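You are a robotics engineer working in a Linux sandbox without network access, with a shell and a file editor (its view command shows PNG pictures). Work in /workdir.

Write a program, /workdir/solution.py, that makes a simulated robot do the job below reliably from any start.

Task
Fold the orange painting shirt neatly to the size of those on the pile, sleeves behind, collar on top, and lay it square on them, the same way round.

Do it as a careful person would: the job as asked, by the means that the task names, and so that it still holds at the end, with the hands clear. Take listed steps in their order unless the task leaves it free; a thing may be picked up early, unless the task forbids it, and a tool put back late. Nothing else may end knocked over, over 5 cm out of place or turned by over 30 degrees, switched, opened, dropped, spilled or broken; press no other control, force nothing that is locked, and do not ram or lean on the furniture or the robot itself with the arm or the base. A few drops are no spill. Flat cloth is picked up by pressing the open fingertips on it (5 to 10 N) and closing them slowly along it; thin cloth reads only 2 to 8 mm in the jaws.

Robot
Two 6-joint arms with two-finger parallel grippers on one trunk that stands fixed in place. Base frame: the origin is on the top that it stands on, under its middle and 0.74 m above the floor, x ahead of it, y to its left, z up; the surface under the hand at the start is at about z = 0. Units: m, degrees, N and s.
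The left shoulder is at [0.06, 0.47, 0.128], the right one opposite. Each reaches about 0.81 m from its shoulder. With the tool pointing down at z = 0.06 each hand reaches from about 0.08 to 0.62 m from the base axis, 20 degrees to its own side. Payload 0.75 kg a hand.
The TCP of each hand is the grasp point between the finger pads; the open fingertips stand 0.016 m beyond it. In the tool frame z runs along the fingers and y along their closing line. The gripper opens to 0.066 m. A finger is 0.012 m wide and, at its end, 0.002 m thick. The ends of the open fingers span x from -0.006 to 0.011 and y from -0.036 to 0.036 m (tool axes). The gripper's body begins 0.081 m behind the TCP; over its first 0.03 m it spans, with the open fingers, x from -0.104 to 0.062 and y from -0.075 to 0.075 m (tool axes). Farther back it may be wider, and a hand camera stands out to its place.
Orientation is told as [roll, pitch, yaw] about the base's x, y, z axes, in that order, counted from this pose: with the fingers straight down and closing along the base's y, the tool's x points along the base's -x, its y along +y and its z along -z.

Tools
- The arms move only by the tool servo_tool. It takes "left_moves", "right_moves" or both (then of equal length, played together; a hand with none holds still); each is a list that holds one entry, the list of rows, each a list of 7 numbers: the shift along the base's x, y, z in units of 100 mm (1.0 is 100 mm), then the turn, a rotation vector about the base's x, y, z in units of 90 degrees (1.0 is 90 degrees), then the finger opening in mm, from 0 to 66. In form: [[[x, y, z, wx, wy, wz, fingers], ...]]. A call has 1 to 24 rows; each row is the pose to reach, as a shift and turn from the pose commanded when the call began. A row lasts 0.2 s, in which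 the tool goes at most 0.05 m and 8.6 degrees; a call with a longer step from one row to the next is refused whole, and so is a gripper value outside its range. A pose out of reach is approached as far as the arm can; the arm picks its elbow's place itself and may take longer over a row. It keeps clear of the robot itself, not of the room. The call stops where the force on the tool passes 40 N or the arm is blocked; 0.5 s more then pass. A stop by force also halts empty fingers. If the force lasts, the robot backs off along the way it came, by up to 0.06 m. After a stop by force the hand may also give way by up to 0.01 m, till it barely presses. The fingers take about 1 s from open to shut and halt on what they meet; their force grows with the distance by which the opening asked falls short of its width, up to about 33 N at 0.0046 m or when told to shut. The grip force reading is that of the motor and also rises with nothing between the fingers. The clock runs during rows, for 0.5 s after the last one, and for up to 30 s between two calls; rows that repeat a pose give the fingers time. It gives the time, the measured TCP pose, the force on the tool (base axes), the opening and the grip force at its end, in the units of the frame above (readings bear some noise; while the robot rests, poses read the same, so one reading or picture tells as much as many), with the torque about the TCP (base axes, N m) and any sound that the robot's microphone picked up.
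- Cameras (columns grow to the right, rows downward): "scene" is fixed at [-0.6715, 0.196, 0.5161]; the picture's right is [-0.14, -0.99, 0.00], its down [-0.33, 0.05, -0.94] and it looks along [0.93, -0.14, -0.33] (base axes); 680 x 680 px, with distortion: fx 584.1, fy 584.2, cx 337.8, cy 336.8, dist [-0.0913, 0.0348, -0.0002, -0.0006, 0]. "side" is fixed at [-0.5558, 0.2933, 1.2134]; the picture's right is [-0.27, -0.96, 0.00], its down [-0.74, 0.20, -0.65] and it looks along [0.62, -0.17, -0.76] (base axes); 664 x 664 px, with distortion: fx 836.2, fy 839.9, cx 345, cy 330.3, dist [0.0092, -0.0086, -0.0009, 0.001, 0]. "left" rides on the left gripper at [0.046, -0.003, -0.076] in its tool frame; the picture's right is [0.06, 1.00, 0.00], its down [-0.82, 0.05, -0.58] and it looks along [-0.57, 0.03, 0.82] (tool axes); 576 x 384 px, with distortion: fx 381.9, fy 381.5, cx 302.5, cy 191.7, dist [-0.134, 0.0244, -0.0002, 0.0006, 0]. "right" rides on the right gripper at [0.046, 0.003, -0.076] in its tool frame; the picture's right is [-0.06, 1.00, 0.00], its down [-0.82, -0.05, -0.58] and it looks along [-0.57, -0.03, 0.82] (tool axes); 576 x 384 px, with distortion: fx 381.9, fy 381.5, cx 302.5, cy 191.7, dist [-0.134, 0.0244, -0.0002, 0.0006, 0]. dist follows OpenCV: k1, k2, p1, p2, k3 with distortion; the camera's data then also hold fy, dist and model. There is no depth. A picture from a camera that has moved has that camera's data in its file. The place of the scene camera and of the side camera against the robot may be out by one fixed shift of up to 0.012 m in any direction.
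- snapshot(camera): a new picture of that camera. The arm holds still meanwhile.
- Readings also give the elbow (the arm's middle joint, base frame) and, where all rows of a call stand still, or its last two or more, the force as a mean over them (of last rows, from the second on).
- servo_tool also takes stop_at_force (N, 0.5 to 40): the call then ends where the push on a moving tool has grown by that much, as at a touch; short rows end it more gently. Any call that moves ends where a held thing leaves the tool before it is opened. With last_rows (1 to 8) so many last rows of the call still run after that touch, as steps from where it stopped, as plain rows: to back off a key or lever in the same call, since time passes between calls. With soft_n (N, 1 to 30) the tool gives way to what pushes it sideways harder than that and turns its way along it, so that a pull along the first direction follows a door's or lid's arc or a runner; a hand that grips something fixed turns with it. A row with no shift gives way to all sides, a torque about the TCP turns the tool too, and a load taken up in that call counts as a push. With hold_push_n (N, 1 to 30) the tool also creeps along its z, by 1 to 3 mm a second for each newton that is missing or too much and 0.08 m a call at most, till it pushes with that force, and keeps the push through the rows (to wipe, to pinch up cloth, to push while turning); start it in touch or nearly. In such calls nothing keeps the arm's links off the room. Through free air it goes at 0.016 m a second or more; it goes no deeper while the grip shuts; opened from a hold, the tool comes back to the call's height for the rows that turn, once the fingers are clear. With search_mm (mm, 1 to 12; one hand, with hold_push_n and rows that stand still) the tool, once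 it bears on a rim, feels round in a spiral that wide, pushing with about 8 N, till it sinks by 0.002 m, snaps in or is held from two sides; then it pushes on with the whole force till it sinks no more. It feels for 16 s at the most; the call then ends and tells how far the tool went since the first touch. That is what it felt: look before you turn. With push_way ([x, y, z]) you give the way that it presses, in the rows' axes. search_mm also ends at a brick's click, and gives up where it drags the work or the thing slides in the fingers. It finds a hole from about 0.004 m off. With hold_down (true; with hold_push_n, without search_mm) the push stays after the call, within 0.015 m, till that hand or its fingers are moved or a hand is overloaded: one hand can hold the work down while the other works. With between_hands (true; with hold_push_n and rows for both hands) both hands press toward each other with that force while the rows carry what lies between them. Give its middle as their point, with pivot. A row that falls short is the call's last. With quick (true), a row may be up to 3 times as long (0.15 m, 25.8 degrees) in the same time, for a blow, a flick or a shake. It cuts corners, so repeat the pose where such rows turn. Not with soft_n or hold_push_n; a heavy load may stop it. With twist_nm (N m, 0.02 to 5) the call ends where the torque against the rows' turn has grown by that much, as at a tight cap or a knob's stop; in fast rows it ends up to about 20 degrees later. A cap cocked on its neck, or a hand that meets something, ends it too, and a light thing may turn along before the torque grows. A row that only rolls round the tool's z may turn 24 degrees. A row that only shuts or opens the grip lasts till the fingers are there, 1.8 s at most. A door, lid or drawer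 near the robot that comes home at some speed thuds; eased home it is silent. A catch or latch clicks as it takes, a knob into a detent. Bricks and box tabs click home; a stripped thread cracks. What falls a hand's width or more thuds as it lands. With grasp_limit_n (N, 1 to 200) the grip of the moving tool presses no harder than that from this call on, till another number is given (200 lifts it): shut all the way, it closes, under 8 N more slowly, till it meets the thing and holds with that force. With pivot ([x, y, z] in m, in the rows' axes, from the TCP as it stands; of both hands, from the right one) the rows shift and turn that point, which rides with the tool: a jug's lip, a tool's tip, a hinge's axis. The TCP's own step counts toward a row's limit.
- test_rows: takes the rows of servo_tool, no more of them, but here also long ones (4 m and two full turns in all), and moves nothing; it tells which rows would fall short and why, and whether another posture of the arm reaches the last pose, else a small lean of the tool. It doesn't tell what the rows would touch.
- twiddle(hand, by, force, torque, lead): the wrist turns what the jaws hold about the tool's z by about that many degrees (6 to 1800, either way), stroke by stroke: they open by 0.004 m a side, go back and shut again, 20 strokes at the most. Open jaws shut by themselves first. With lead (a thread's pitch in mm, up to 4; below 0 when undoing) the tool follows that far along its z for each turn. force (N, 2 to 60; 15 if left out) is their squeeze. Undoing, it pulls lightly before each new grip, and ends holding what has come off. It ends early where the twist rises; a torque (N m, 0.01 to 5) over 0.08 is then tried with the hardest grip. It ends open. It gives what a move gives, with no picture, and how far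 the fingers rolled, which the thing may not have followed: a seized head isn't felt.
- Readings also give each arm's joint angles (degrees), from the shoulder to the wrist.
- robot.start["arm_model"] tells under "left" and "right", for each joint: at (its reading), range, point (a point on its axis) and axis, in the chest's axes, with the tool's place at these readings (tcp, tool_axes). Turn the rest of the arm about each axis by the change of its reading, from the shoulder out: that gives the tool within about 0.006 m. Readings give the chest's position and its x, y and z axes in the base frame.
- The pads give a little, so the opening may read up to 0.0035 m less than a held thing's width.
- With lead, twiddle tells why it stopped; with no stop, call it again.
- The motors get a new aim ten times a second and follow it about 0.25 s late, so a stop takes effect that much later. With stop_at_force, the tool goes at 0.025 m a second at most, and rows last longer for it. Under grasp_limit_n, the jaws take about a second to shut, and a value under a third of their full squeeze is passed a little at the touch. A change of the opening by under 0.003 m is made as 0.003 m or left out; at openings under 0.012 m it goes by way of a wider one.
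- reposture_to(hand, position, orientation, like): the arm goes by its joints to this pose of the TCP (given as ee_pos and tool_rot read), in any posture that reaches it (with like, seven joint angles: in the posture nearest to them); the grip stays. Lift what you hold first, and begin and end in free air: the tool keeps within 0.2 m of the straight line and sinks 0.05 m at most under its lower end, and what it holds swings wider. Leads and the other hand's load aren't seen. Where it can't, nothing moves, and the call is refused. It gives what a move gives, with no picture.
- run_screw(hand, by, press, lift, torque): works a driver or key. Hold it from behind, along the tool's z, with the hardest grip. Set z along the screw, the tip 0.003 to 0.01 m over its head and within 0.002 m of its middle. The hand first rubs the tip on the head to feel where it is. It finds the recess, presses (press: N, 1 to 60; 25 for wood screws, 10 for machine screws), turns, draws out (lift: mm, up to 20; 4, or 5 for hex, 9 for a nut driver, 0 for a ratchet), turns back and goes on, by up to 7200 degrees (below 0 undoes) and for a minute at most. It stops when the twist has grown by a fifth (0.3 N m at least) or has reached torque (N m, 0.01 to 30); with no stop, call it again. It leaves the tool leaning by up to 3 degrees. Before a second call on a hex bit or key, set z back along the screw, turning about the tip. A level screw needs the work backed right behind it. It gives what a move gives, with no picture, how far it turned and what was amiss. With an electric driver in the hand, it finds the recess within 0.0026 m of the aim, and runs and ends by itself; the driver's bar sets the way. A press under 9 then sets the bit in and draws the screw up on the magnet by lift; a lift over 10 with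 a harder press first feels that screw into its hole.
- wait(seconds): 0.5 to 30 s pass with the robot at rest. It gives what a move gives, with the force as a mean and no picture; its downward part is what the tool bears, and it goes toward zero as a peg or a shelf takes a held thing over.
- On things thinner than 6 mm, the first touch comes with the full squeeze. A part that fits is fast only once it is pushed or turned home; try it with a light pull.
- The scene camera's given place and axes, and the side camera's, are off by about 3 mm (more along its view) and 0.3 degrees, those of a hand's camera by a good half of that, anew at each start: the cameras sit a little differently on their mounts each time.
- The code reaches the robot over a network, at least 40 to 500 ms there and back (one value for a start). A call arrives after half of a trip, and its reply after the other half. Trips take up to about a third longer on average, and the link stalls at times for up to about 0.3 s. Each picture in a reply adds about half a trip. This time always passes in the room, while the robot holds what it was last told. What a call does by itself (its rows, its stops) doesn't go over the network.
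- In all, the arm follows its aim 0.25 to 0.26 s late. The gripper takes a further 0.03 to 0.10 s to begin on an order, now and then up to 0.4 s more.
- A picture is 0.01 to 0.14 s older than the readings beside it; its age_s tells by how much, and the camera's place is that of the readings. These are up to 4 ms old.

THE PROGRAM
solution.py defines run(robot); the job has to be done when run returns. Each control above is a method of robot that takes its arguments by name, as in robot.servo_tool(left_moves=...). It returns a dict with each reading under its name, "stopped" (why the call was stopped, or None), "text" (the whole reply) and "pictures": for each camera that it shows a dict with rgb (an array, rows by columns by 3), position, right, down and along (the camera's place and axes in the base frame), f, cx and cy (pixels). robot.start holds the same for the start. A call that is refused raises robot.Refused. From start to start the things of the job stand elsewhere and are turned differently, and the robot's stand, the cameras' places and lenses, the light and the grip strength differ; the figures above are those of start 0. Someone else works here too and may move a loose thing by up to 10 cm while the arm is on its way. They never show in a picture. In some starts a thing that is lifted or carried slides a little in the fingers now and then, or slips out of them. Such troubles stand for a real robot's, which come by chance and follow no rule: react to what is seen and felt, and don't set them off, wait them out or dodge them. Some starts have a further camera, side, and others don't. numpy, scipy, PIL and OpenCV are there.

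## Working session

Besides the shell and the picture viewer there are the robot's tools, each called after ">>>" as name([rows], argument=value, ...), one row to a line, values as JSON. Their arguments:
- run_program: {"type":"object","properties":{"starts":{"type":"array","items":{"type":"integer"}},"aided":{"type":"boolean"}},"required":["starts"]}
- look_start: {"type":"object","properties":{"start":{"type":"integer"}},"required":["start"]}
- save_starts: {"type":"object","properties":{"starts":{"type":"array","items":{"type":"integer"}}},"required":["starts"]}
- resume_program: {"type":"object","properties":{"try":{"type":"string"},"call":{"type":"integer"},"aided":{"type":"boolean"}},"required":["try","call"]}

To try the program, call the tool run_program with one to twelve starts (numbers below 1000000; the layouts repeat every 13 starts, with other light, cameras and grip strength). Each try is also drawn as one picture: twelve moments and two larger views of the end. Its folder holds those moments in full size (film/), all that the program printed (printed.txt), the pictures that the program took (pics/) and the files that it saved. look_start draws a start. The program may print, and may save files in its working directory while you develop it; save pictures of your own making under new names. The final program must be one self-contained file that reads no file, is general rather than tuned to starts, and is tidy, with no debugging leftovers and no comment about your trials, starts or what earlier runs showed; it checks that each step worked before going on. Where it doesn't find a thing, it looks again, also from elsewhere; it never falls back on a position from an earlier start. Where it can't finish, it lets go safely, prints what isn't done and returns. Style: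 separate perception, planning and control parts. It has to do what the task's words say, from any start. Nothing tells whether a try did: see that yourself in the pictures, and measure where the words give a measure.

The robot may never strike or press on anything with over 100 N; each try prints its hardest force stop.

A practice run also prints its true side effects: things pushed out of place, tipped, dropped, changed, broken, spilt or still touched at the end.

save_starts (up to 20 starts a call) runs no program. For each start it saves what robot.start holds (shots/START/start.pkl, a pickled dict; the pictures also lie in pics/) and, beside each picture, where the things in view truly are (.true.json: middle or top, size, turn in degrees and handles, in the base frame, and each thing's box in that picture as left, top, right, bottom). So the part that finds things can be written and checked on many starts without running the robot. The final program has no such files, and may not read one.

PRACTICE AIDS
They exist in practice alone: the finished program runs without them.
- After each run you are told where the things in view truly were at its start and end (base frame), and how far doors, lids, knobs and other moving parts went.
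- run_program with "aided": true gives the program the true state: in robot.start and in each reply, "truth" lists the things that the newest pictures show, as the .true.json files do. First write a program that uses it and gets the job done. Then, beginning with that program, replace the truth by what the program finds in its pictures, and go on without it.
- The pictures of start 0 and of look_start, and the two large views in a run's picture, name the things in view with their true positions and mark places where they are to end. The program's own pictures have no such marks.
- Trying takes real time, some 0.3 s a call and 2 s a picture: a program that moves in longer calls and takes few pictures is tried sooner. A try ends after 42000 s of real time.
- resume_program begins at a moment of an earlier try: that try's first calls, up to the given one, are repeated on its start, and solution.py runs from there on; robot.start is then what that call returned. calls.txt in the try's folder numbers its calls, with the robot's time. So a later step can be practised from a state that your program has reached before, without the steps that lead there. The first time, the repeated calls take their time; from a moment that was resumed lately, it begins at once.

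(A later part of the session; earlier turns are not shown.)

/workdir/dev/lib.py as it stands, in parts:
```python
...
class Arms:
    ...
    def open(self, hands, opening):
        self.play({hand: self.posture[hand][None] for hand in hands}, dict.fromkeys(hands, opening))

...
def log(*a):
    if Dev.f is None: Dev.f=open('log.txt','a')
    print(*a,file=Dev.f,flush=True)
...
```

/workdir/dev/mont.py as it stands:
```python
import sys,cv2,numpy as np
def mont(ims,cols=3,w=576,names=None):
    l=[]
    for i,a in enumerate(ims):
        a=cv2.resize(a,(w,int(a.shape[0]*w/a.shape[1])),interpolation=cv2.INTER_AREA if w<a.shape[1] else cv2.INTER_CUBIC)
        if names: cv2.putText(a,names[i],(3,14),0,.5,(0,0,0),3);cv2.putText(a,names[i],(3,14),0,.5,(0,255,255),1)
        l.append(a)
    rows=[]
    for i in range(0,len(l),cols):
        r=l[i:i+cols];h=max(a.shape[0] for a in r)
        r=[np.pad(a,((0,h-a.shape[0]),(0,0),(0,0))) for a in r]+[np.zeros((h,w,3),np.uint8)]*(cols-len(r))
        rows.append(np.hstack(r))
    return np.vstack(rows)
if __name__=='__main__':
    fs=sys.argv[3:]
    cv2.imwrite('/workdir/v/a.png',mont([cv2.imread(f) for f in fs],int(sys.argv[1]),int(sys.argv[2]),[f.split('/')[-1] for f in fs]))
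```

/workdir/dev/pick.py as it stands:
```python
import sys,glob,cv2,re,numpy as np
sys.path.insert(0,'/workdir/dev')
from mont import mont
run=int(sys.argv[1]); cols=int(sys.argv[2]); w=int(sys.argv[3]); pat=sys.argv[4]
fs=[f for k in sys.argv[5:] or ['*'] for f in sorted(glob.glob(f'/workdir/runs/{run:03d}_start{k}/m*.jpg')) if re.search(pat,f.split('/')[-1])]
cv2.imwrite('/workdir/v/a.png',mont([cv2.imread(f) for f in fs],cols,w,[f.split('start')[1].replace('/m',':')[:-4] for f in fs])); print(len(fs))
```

```bash
cd /workdir/dev; head -50 x6.py x7.py x8.py | cut -c1-220; grep -A8 "^MOVE carr" ../runs/022_start69/log.txt ../runs/022_start72/log.txt | cut -c20-220
```

```text
==> x6.py <==
LIMIT=9000
_stack=Job.stack
def stack(self,*a):
    _stack(self,*a); pile=self.bench.pile
    try: oblique(self,pile.corners().mean(0),pile.height+.02,'ob')
    except Trouble: pass
Job.stack=stack

==> x7.py <==
def run(robot):
    arms=Arms(robot); out=[]; rng=np.random.default_rng(start_no())
    global NEAREST_REACH
    NEAREST_REACH=.12
    def test(hand,q):
        o,A=arms.order[hand]; Q=np.linspace(arms.posture[hand],q,13)[1:]
        tcp,axes=tool_pose(hand,Q)
        rows=np.column_stack([10*(tcp-o),turn_between(A,axes)/(np.pi/2),np.full(len(Q),32)])
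        try: t=robot.test_rows(**{hand+'_moves':[rows.tolist()]})['text']
        except robot.Refused as e: t='REFUSED '+str(e)
        out.append((hand,Q,t))
    q0=np.radians([-41,9,142,28,78,-163])
    if start_no()==0:
        test('left',q0)
        for j in range(6):
            for d in (-20,-8,-3,3,8,20): test('left',q0+np.radians(d)*np.eye(6)[j])
    while len(out)<400:
        hand=HANDS[rng.integers(2)]
        tip=at_height(SHOULDER[hand][:2]+rng.uniform(.12,.24)*heading(SIDE[hand]*rng.uniform(-1.8,.5)),rng.choice([0,0,.04,.1]))
        axes=turn(2,rng.uniform(0,7))@turn(1,rng.uniform(0,1))@tool_axes(rng.uniform(0,7),0)
        q,ok=joints_for(hand,tcp_at(tip,axes),axes)
        if ok and arms.room.gap(hand,q)>-.015: test(hand,q)
    pickle.dump(out,open('map.pkl','wb'))

==> x8.py <==
LIMIT=10000
STARTS=[52,53,54,55,56,57,58,59,61,62,63,64]
_stack=Job.stack
def pat(self):
    arms,pile,h=self.arms,self.bench.pile,self.bench.stacker; f=pile.frame
    P=[]
    for lane in (-.045,.045):
        for z in (.07,.03,.012,.012,.012,.03,.07): P.append(at_height(f.to_table([-pile.tail+.028,lane]),pile.height+z))
    st=Stroke(h,trace([waypoint(np.array([p]),f.angle,1) for p in P])[:,0]); tr,_=plan_strokes({h:st},arms.room,{OTHER[h]:PARKED})
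    arms.take_up({h:tr[h][0]},45); arms.play({h:tr[h][1:]}); log('PATTED')
    self.chest_on(pile.corners(),pile.height+PACKET_HEIGHT,pile.frame.origin)
def stack(self,*a):
    _stack(self,*a); pile=self.bench.pile; log('STACKED',shirt_truth())
    try:
        oblique(self,pile.corners().mean(0),pile.height+.02,'ob')
        if start_no()%2 and time.time()-Dev.t0<LIMIT:
            pat(self); log('AFTERPAT',shirt_truth()); oblique(self,pile.corners().mean(0),pile.height+.02,'obp')
    except Trouble as e: log('dev trouble',e)
Job.stack=stack
_run2=run
def run(robot):
    global SHOULDER_LANE
    SHOULDER_LANE=VAR('lane',[.06,.068])
    _run2(robot)
/log.txt:MOVE carrying 3.26 28 from [[0.257, 0.024, 0.004], [0.123, 0.048, 0.004]] to [[0.33, -0.192, 0.057], [0.268, -0.313, 0.057]]
/log.txt-#173 t=426.6 r=6085 l n=10q tip [0.275 0.021 0.079] err [1.5 1.8 4.3] q [ 65  52  34  -1 114 -37] F [-3.4, 7.8, -1.1] w 54.0 0.1  
/log.txt-#173 t=426.6 r=6085 r n=10q tip [0.105 0.051 0.079] err [-1.5 -1.9  1.3] q [ 89  50  38 -10 104   9] F [0.4, -4.6, -0.5] w 53.8 0.0  
/log.txt-#176 t=430.0 r=6100 l n=2 tip [0.275 0.021 0.008] err [0.3 1.2 4.8] q [ 66  57  40  -2 106 -37] F [1.6, -1.0, 1.0] w 54.0 0.1  
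/log.txt-#176 t=430.0 r=6100 r n=2 tip [0.105 0.051 0.008] err [-0.2  0.8  2.9] q [ 89  51  48 -10  92  11] F [0.2, 0.9, 2.3] w 53.8 0.1  
/log.txt-#177 t=433.3 PINCH l [0.261  0.0261 0.0056] aim [0.2569 0.0239 0.008 ] F [4.0, -6.6, 9.1] w 5.5 17.1 
/log.txt-#177 t=433.3 PINCH r [0.1214 0.0506 0.0072] aim [0.123  0.0481 0.008 ] F [0.2, 5.2, 10.7] w 7.4 17.6 
/log.txt-#178 t=437.7 r=6356 l n=18 tip [ 0.214 -0.078  0.215] err [-2.   0.9 -0.2] q [70 33 43 11 86 26] F [1.0, -3.7, 1.2] w 4.6 33.2  
/log.txt-#178 t=437.7 r=6356 r n=18 tip [ 0.117 -0.173  0.215] err [ 1.   1.6 -1.8] q [ 91 -12 104 -16  87 -45] F [0.0, 3.0, 1.0] w 6.7 15.3  

/log.txt:MOVE carrying 3.82 29 from [[0.242, 0.008, 0.004], [0.118, 0.02, 0.004]] to [[0.217, -0.165, 0.056], [0.24, -0.288, 0.056]]
/log.txt-#264 t=682.1 r=8991 l n=12q tip [0.26  0.006 0.079] err [-2.2 -0.6  2.8] q [ 66  54  31   2 114 -30] F [-4.1, 8.2, -1.4] w 53.9 0.0  
/log.txt-#264 t=682.1 r=8991 r n=12q tip [0.1   0.021 0.079] err [-0.5  1.3  4.8] q [ 89  53  33 -10 116   4] F [-0.7, -6.5, -1.2] w 53.6 0.0  
/log.txt-#267 t=686.0 r=9008 l n=2 tip [0.26  0.006 0.008] err [-1.4 -2.4  3. ] q [ 66  54  43   2 101 -31] F [-0.3, -1.2, 0.6] w 53.9 0.1  
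/log.txt-#267 t=686.0 r=9008 r n=2 tip [0.1   0.021 0.008] err [ 0.7 -1.3  1.7] q [ 89  59  37  -9 110   6] F [-0.4, 0.1, 1.4] w 53.6 0.0  
/log.txt-#268 t=689.5 PINCH l [0.242  0.005  0.0056] aim [0.2422 0.0077 0.008 ] F [3.9, -8.0, 9.0] w 6.6 17.3 
/log.txt-#268 t=689.5 PINCH r [0.1172 0.0182 0.0044] aim [0.1178 0.0195 0.008 ] F [0.2, 4.7, 12.7] w 6.3 18.2 
/log.txt-#269 t=694.6 r=9579 l n=20 tip [ 0.109 -0.129  0.222] err [-1.6 -1.8 -5. ] q [81 35 39 10 81 65] F [1.3, -10.4, 2.1] w 5.3 32.6  
/log.txt-#269 t=694.6 r=9579 r n=20 tip [ 0.075 -0.249  0.222] err [ 0.3 -1.5 -1.9] q [ 97 -33 119 -10  86 -67] F [0.4, 1.8, 1.5] w 4.9 32.9  
```

```bash
cd /workdir/runs; which gcc cc g++ clang; python3 -c "import mujoco" ; python3 -c "import numba"; python3 - <<'E'
import glob,re,os
for d in sorted(glob.glob('0[12]*_start*')):
    if not os.path.exists(d+'/log.txt'): continue
    L=open(d+'/log.txt').read().split('\n'); ts=[(int(re.search(r'_(\d+)s',f.split('/')[-1]).group(1)),f) for f in glob.glob(d+'/film/*s.png')]
    for i,l in enumerate(L):
        if l.startswith('MOVE carr'):
            p=[m for m in L[i:i+12] if 'PINCH' in m]
            if p:
                t=float(re.search(r't=([\d.]+)',p[0]).group(1))
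                for s,f in ts:
                    if t<s<t+6: print(f,round(s-t,1))
E
for n in 010 011 012 013 014 015 016; do echo $n $(ls ${n}_start19 | tr '\n' ' ' | cut -c1-300) $(ls ${n}_start19/pics | grep -c "scene.png"); done; cd ../dev; ./py t10.py 21
```

```text
016_start19/film/09_332s.png 4.7
016_start19/film/08_332s.png 4.7
010 calls.txt d film film.png log.txt m139_pinch.jpg m140_pinch.jpg m146_packet.jpg m152_pinch.jpg m153_pinch.jpg m157_piled.jpg m159_piled_ob.jpg m161_piled_ob.jpg pics printed.txt solution.py 0
011 calls.txt d film film.png log.txt m146_packet.jpg m152_pinch.jpg m153_pinch.jpg m157_piled.jpg m159_piled_ob.jpg m161_piled_ob.jpg pics printed.txt solution.py 0
012 calls.txt d film film.png log.txt m146_packet.jpg m152_pinch.jpg m153_pinch.jpg m157_piled.jpg m159_piled_ob.jpg m161_piled_ob.jpg pics printed.txt solution.py 0
013 calls.txt d film film.png log.txt m146_packet.jpg m152_pinch.jpg m153_pinch.jpg m157_piled.jpg m164_ironed.jpg m166_ironed_ob.jpg m168_ironed_ob.jpg pics printed.txt solution.py 0
014 calls.txt d film film.png log.txt pics printed.txt solution.py 0
015 calls.txt d film film.png log.txt m146_packet.jpg m152_pinch.jpg m153_pinch.jpg m157_piled.jpg m159_piled_ob.jpg m161_piled_ob.jpg pics printed.txt solution.py 0
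016 calls.txt d film film.png log.txt m141_towed.jpg m152_packet.jpg m161_piled.jpg m163_piled_ob.jpg m165_piled_ob.jpg pics printed.txt solution.py 0
52 L 0.210 W 0.190 neck [206  12   5] corners [  0 -87  19] [ 8 98 16] [199 -80  14] [206  88   2] top 0.04 neck-rear 202.0
52 L 0.210 W 0.193 neck [201   2   2] corners [ -1 -86  15] [ 9 98 18] [195 -88  11] [207  81   8] top 0.04 neck-rear 197.0
52 on pile         neck [207  12  43] corners [ -9 -49  49] [ 12 116   7] [186 -85  47] [198  91  45] top 0.089 neck-rear 205.5
53 L 0.218 W 0.187 neck [212  21   8] corners [  4 -78  22] [ 6 99 17] [196 -77   4] [203  99   6] top 0.041 neck-rear 207.0
53 on pile         neck [212  26  43] corners [ 11 -76  64] [ 25 107  55] [196 -72  43] [209  91  66] top 0.083 neck-rear 194.0
54 L 0.218 W 0.181 neck [211   6   4] corners [ 4 97 16] [ 20 -85  37] [192  87   2] [208 -73  16] top 0.046 neck-rear 199.0
54 on pile         neck [218   7  43] corners [ 9 91 64] [ 29 -92  73] [193  85  53] [220 -70  63] top 0.084 neck-rear 199.0
55 L 0.216 W 0.194 neck [212  -7   4] corners [   1 -102   13] [ 1 93 23] [202 -88  29] [202  81  17] top 0.041 neck-rear 211.0
55 on pile         neck [196  -2  43] corners [-29 -24  39] [ -8 137  10] [186 -90  58] [207  78  45] top 0.087 neck-rear 214.5
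56 L 0.251 W 0.185 neck [228  25   2] corners [-1 84  7] [  7 -92  10] [218 106   5] [232 -56  12] top 0.04 neck-rear 225.0
56 L 0.208 W 0.189 neck [198  -4   5] corners [ 1 90 21] [ 11 -96   9] [191  89  16] [207 -84  18] top 0.043 neck-rear 192.0
58 L 0.218 W 0.191 neck [212 -11   5] corners [ 2 97  7] [ 19 -96  14] [200  87   2] [203 -85  13] top 0.048 neck-rear 201.5
58 on pile         neck [222 -13  43] corners [17 90 48] [ 24 -98  61] [206  84  48] [213 -86  58] top 0.088 neck-rear 201.5
59 L 0.214 W 0.197 neck [211   2   2] corners [ -4 -99  12] [ 7 98 27] [203 -85  15] [203  78  24] top 0.042 neck-rear 209.5
59 on pile         neck [202   3  43] corners [10 92 64] [  20 -109   54] [198  85  43] [203 -67  53] top 0.093 neck-rear 187.0
62 L 0.218 W 0.187 neck [204  -2   5] corners [ 0 94 21] [  3 -90   5] [202 -83  28] [202  83  17] top 0.039 neck-rear 202.5
62 on pile         neck [210  -4  43] corners [  7 -89  57] [ 18 101  64] [204 -85  63] [213  79  55] top 0.081 neck-rear 197.5
63 L 0.222 W 0.190 neck [216 -11   2] corners [ 5 94 20] [  7 -91  18] [ 169 -126    7] [195  90   3] top 0.039 neck-rear 210.0
64 L 0.190 W 0.181 neck [183  15  16] corners [-27  82  17] [ 11 -87  13] [ 165 -106    9] [175  87   6] top 0.054 neck-rear 191.0which: no gcc in (/usr/local/sbin:/usr/local/bin:/usr/sbin:/usr/bin:/sbin:/bin)
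which: no cc in (/usr/local/sbin:/usr/local/bin:/usr/sbin:/usr/bin:/sbin:/bin)
which: no g++ in (/usr/local/sbin:/usr/local/bin:/usr/sbin:/usr/bin:/sbin:/bin)
which: no clang in (/usr/local/sbin:/usr/local/bin:/usr/sbin:/usr/bin:/sbin:/bin)
Traceback (most recent call last):
  File "<string>", line 1, in <module>
    import numba
ModuleNotFoundError: No module named 'numba'
```

```bash
cd /workdir/dev; ./py mont.py 5 380 ../runs/016_start19/film/08_332s.png ../runs/01[0-6]_start19/m*_piled.jpg ../runs/013_start19/m164_ironed.jpg ../runs/021_start*/m*piled.jpg
```

```text
(no output)
```

View /workdir/v/a.png

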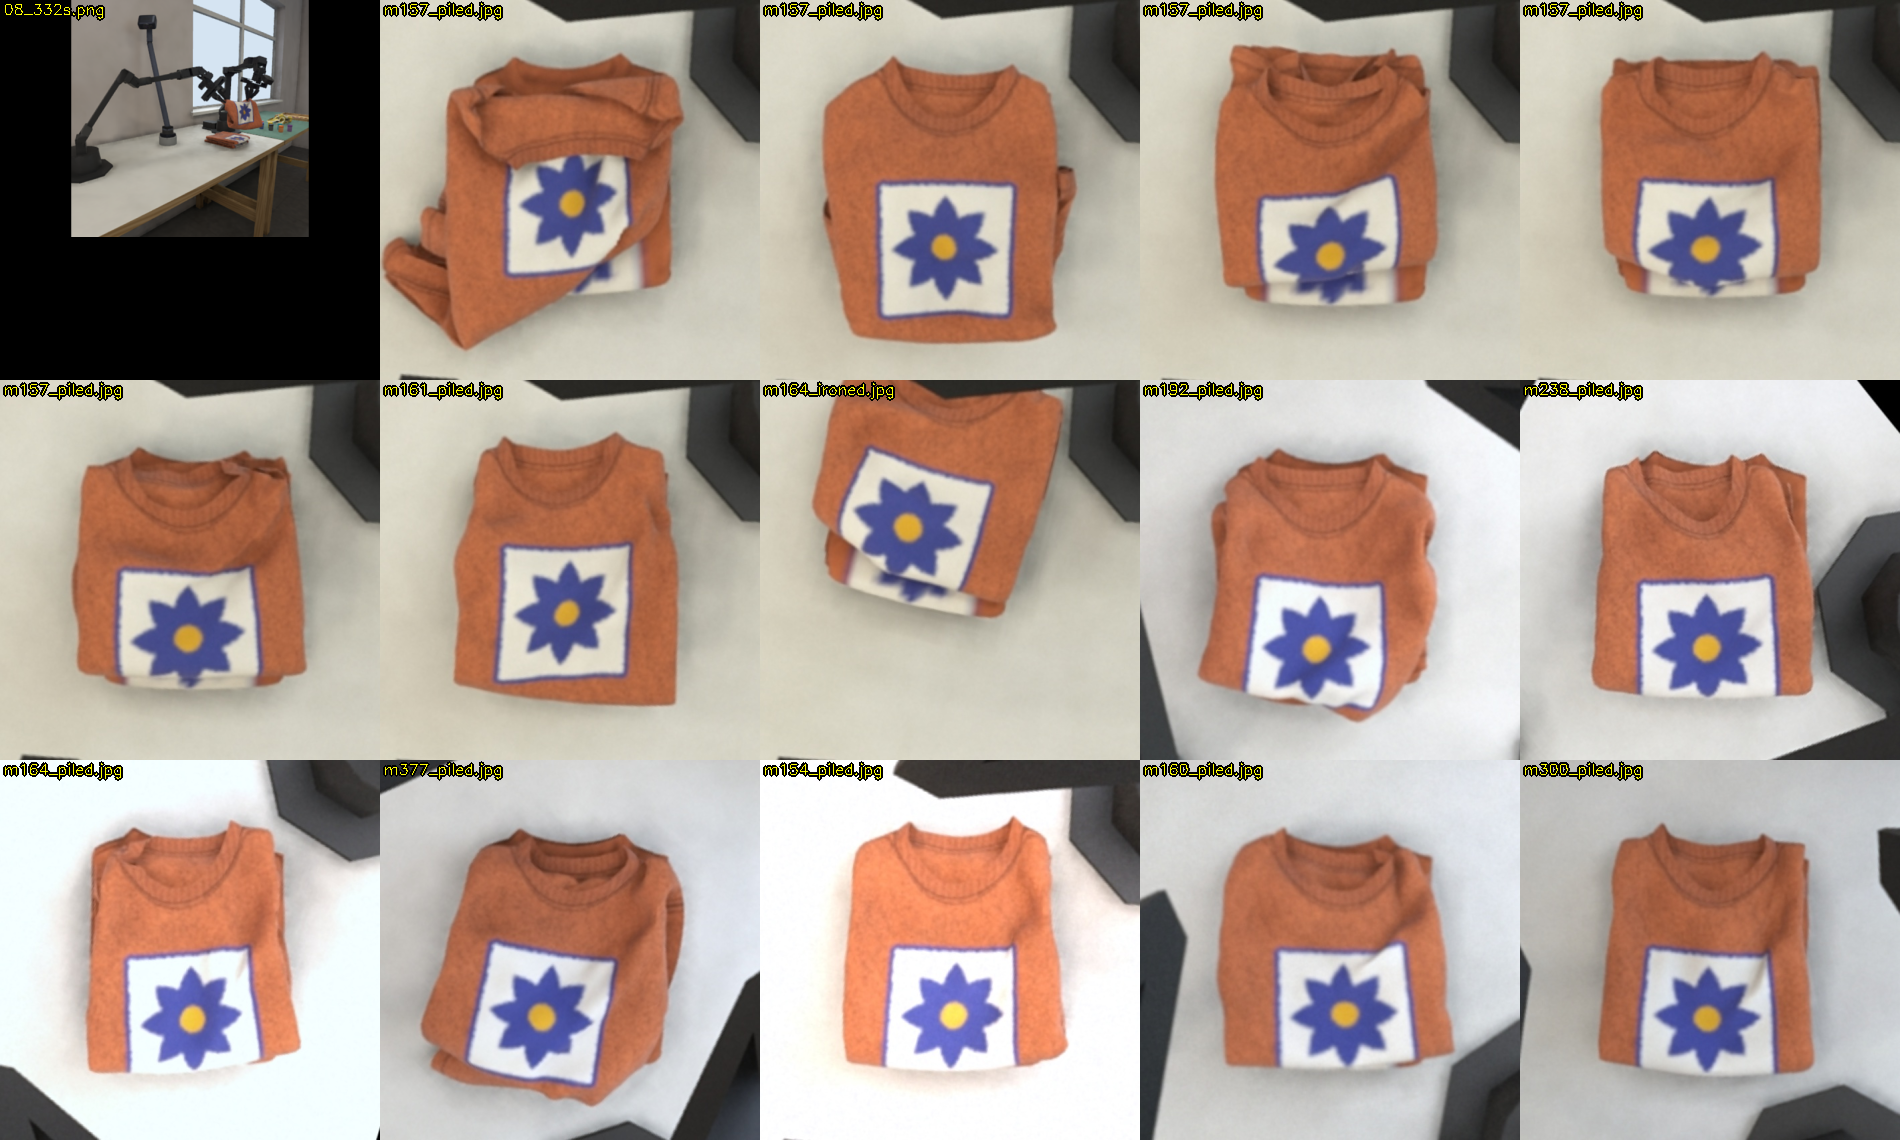

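```bash
cd /workdir/runs; for n in 010 011 012 013 015 016; do echo == $n; grep -h "^PACKET\|^MOVE\|PINCH" ${n}_start19/log.txt | tail -4 | sed 's/  */ /g' | cut -c1-200; done; awk '/^def plan_carrying|^def plan_stacking|^def plan_transfer/{p=1} p&&/^$/{exit} p' 011_start19/solution.py; for k in 52 53 54 55 58 59 62; do echo == $k; grep -v "^#[0-9]* view " 021_start$k/log.txt | awk '/^PACKET|^TOP|^STRIP/{print} /^MOVE carr/{p=1} /^held|^LETGO/{p=0} p&&/PINCH/{print}' | tail -5 | sed 's/t=[0-9.]* //; s/r=[0-9]* //; s/  */ /g; s/tips.*widths/widths/' | cut -c1-220; done
```

```text
== 010
PACKET [[-0.0057 -0.0088]
MOVE stacking 0.11 35 from [[0.126, -0.09, 0.008], [0.29, -0.086, 0.008]] to [[0.164, 0.183, 0.063], [0.155, 0.331, 0.063]] (7,)
#151 t=304.5 PINCH r [ 0.1247 -0.0895 0.0061] aim [ 0.1259 -0.09 0.012 ] F [0.3, -0.8, 9.4] w 3.5 28.1 
#151 t=304.5 PINCH l [ 0.2901 -0.0924 0.0073] aim [ 0.2903 -0.0864 0.012 ] F [-0.1, 1.4, 9.6] w 4.2 27.8 
== 011
PACKET [[ 0.04 -0.0087]
MOVE stacking 0.18 33 from [[0.126, 0.056, 0.004], [0.28, 0.058, 0.004]] to [[0.334, 0.191, 0.063], [0.325, 0.345, 0.063]] (7,)
#151 t=304.3 PINCH r [0.1261 0.057 0.0114] aim [0.1263 0.0557 0.008 ] F [0.7, 2.0, 8.5] w 4.8 28.3 
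#151 t=304.3 PINCH l [0.2796 0.0544 0.0095] aim [0.2796 0.0577 0.008 ] F [-0.3, 1.5, 8.4] w 7.0 28.2 
== 012
PACKET [[ 0.0217 -0.0154]
MOVE stacking 0.63 35 from [[0.128, -0.092, 0.004], [0.276, -0.094, 0.004]] to [[0.153, 0.184, 0.063], [0.145, 0.331, 0.063]] (7,)
#151 t=309.1 PINCH r [ 0.127 -0.0904 0.0081] aim [ 0.1283 -0.0916 0.008 ] F [0.6, 1.4, 9.4] w 6.4 7.3 
#151 t=309.1 PINCH l [ 0.2782 -0.0969 0.0108] aim [ 0.2758 -0.0942 0.008 ] F [0.9, -2.5, 7.6] w 5.4 18.8 
== 013
PACKET [[ 0.0063 -0.0101]
MOVE stacking 0.37 34 from [[0.129, -0.082, 0.004], [0.278, -0.08, 0.004]] to [[0.152, 0.183, 0.063], [0.143, 0.331, 0.063]] (7,)
#151 t=305.7 PINCH r [ 0.1283 -0.0817 0.0074] aim [ 0.1293 -0.0817 0.008 ] F [0.3, -1.1, 8.4] w 6.4 12.6 
#151 t=305.7 PINCH l [ 0.279 -0.0842 0.0113] aim [ 0.2777 -0.0805 0.008 ] F [0.8, -1.4, 7.5] w 6.7 14.0 
== 015
PACKET [[-0.0066 -0.013 ]
MOVE stacking 0.29 32 from [[0.133, -0.075, 0.004], [0.281, -0.071, 0.004]] to [[0.173, 0.185, 0.071], [0.165, 0.332, 0.071]] (7,)
#151 t=304.9 PINCH r [ 0.1323 -0.0526 0.0077] aim [ 0.1333 -0.0748 0.008 ] F [0.3, -4.6, 9.5] w 5.8 11.4 
#151 t=304.9 PINCH l [ 0.2797 -0.0524 0.0089] aim [ 0.2805 -0.0711 0.008 ] F [2.5, -8.5, 8.5] w 7.0 19.5 
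== 016
PACKET [[ 0.1938 0.0224]
MOVE carrying 0.17 30 from [[0.142, 0.073, 0.004], [0.278, 0.093, 0.004]] to [[0.182, 0.192, 0.065], [0.174, 0.329, 0.065]] (7,)
#157 t=327.3 PINCH r [0.1472 0.0751 0.0095] aim [0.1422 0.0735 0.008 ] F [0.2, -2.9, 8.2] w 8.3 24.4 
#157 t=327.3 PINCH l [0.2761 0.0909 0.0099] aim [0.2775 0.0929 0.008 ] F [-2.5, 1.5, 8.4] w 7.4 12.3 
def plan_stacking(bench, room, packet):
    """Both hands lift the folded shirt by the ends of its crease, and lay it on the pile with its other face up."""
    pile = bench.pile
    signs = -np.sign(bench.side * pile.frame.ahead[0]) * np.array([1, -1])
    lanes = signs * (packet.width / 2 - PACKET_INSET)
    grips = packet.frame.to_table(np.column_stack([packet.ends(lanes)[0] + PACKET_BACK, lanes]))
    landing = (pile.length - packet.length) / 2 - pile.tail + STACK_HELD
    ends = pile.frame.to_table(np.column_stack([[landing] * 2, -lanes - signs * STACK_SPREAD]))
    laying = laying_path(ends, [packet.length - STACK_HELD] * 2, -pile.frame.ahead, STACK_SWEEP, pile.height + STACK_FLOOR)
    before, after = wrap(bearing(np.array([grips[0] - grips[1], ends[0] - ends[1]])) - bench.side * np.pi / 2)
    yaws = packet.frame.angle + np.pi / 2 - signs * PACKET_SKEW
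    waypoints = lift_and_lay(at_height(grips, 0.004), yaws, after - before, laying, 0.5,
                             ((0, 0.3), (0.05, 0.85), (0.35, 1), (0.7, 1)))
    return Move(room, [bench.folder, bench.stacker], waypoints, PACKET_BITE, pile.corners(), STACK_PARTING,
                -STACK_WIPE * heading(pile.frame.angle + signs * PACKET_SKEW), PACKET_TOE)
== 52
PACKET True False [0.258 0.194] -87.0 L 0.210 W 0.190 bulge 0.003 widths [0.183 0.195 0.182] flower [ 0.0402 -0.0061] ang 1.8 skew 0.001 stray 0.001 gap 0.035 [ 0.1888 0.0378 0.1876 -0.0423]
PACKET True False [0.254 0.166] -83.7 L 0.210 W 0.193 bulge 0.003 widths [0.184 0.195 0.183] flower [ 0.0401 -0.0077] ang 0.2 skew -0.026 stray 0.002 gap 0.010 [ 0.1925 0.0321 0.1744 -0.0132]
#188 PINCH l [0.34 0.0421 0.0081] aim [0.3344 0.0388 0.008 ] F [4.8, -6.1, 9.5] w 7.3 20.8 
#188 PINCH r [0.1986 0.023 0.004 ] aim [0.2032 0.0242 0.008 ] F [-1.4, -4.2, 5.8] w 3.6 17.0 
TOP overhang 0.022 shift [-0.003 0.0164] turn -2.8 gaps 0.022
== 53
STRIP [ 0.214 -0.102] 89.6 L 0.432 W 0.183 bulge 0.002 widths [0.173 0.183 0.173]
PACKET True True [0.189 0.12 ] -87.3 L 0.218 W 0.187 bulge 0.003 widths [0.189 0.187 0.179] flower [ 0.0448 -0.005 ] ang 3.1 skew 0.004 stray 0.005 gap 0.070 [ 0.2014 0.0473 0.1871 -0.0221]
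#234 PINCH l [ 0.2599 -0.0234 0.0001] aim [ 0.2589 -0.0199 0.008 ] F [2.6, -4.9, 10.2] w 6.5 17.7 
#234 PINCH r [ 0.1247 -0.0223 0.0036] aim [ 0.1311 -0.0259 0.008 ] F [-1.8, -3.3, 10.2] w 4.3 16.9 
TOP overhang 0.01 shift [-0.0043 0.0086] turn -0.6 gaps 0.012
== 54
STRIP [0.217 0.078] -94.5 L 0.431 W 0.175 bulge 0.002 widths [0.167 0.176 0.169]
PACKET True True [ 0.181 -0.124] 81.4 L 0.218 W 0.181 bulge 0.004 widths [0.185 0.18 0.169] flower [0.0544 0.0046] ang 4.7 skew 0.007 stray 0.008 gap 0.056 [ 0.1837 0.0174 0.174 -0.0124]
#160 PINCH r [0.1423 0.0289 0.0088] aim [0.1438 0.026 0.008 ] F [-0.8, 0.7, 12.1] w 7.6 18.9 
#160 PINCH l [0.2634 0.0049 0.0091] aim [0.2584 0.0086 0.008 ] F [3.2, -2.9, 7.7] w 6.8 17.1 
TOP overhang 0.008 shift [-0.0048 -0.0053] turn 0.3 gaps 0.011
== 55
STRIP [ 0.226 -0.088] 89.8 L 0.436 W 0.191 bulge 0.003 widths [0.185 0.191 0.185]
PACKET True True [0.212 0.075] -85.2 L 0.216 W 0.194 bulge 0.003 widths [0.198 0.192 0.186] flower [0.0437 0.0006] ang 0.8 skew -0.009 stray 0.005 gap 0.058 [ 0.176 0.0433 0.1831 -0.0276]
#373 PINCH l [ 0.2959 -0.064 0.0032] aim [ 0.2887 -0.0599 0.008 ] F [4.9, -8.0, 9.3] w 5.9 19.5 
#373 PINCH r [ 0.1554 -0.0705 0.0043] aim [ 0.1572 -0.0708 0.008 ] F [-1.5, -3.5, 8.2] w 4.4 10.9 
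TOP overhang 0.038 shift [0.0054 0.0116] turn -10.8 gaps 0.032
== 58
STRIP [0.216 0.089] -93.5 L 0.429 W 0.184 bulge 0.003 widths [0.176 0.184 0.179]
PACKET True True [ 0.192 -0.123] 89.0 L 0.218 W 0.191 bulge 0.003 widths [0.195 0.191 0.177] flower [0.049 0.0027] ang -0.7 skew 0.001 stray 0.002 gap 0.065 [ 0.1971 0.0232 0.1839 -0.0251]
#150 PINCH r [0.1296 0.0179 0.0076] aim [0.1292 0.0202 0.008 ] F [0.5, -5.9, 5.7] w 6.1 12.5 
#150 PINCH l [0.265 0.0184 0.0106] aim [0.2602 0.0179 0.008 ] F [2.8, -3.2, 9.4] w 6.7 15.3 
TOP overhang 0.008 shift [ 0.0018 -0.0073] turn -0.7 gaps 0.009
== 59
STRIP [ 0.204 -0.091] 91.5 L 0.433 W 0.187 bulge 0.005 widths [0.181 0.187 0.184]
PACKET True True [0.183 0.151] -89.2 L 0.214 W 0.197 bulge 0.004 widths [0.197 0.201 0.188] flower [ 0.0466 -0.0049] ang -0.4 skew 0.005 stray 0.007 gap 0.064 [ 0.1884 0.026 0.1766 -0.0348]
#156 PINCH l [0.2537 0.0117 0.0053] aim [0.2543 0.0135 0.008 ] F [2.0, -3.7, 7.9] w 6.1 18.5 
#156 PINCH r [0.1158 0.013 0.0052] aim [0.1153 0.0116 0.008 ] F [-1.1, 3.2, 12.1] w 6.1 19.3 
TOP overhang 0.014 shift [ 0.0033 -0.0051] turn 4.0 gaps 0.017
== 62
STRIP [ 0.237 -0.07 ] 89.7 L 0.442 W 0.185 bulge 0.002 widths [0.177 0.185 0.181]
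PACKET True True [0.21 0.159] -90.2 L 0.218 W 0.187 bulge 0.002 widths [0.189 0.187 0.181] flower [0.0483 0.0018] ang 2.5 skew 0.011 stray 0.005 gap 0.054 [ 0.1871 0.0392 0.1863 -0.0258]
#296 PINCH l [0.2772 0.015 0.0049] aim [0.273 0.016 0.008] F [2.8, -5.6, 8.8] w 6.4 20.8 
#296 PINCH r [0.1418 0.0166 0.0046] aim [0.145 0.0165 0.008 ] F [-1.1, -0.5, 11.9] w 6.0 18.5 
TOP overhang 0.004 shift [-0.0006 -0.0045] turn -4.4 gaps 0.016
```

```bash
cd /workdir/dev; ./py pick.py 22 8 236 'spre|flat|side|draw[12]' 66 71 72 76
```

```text
45
```

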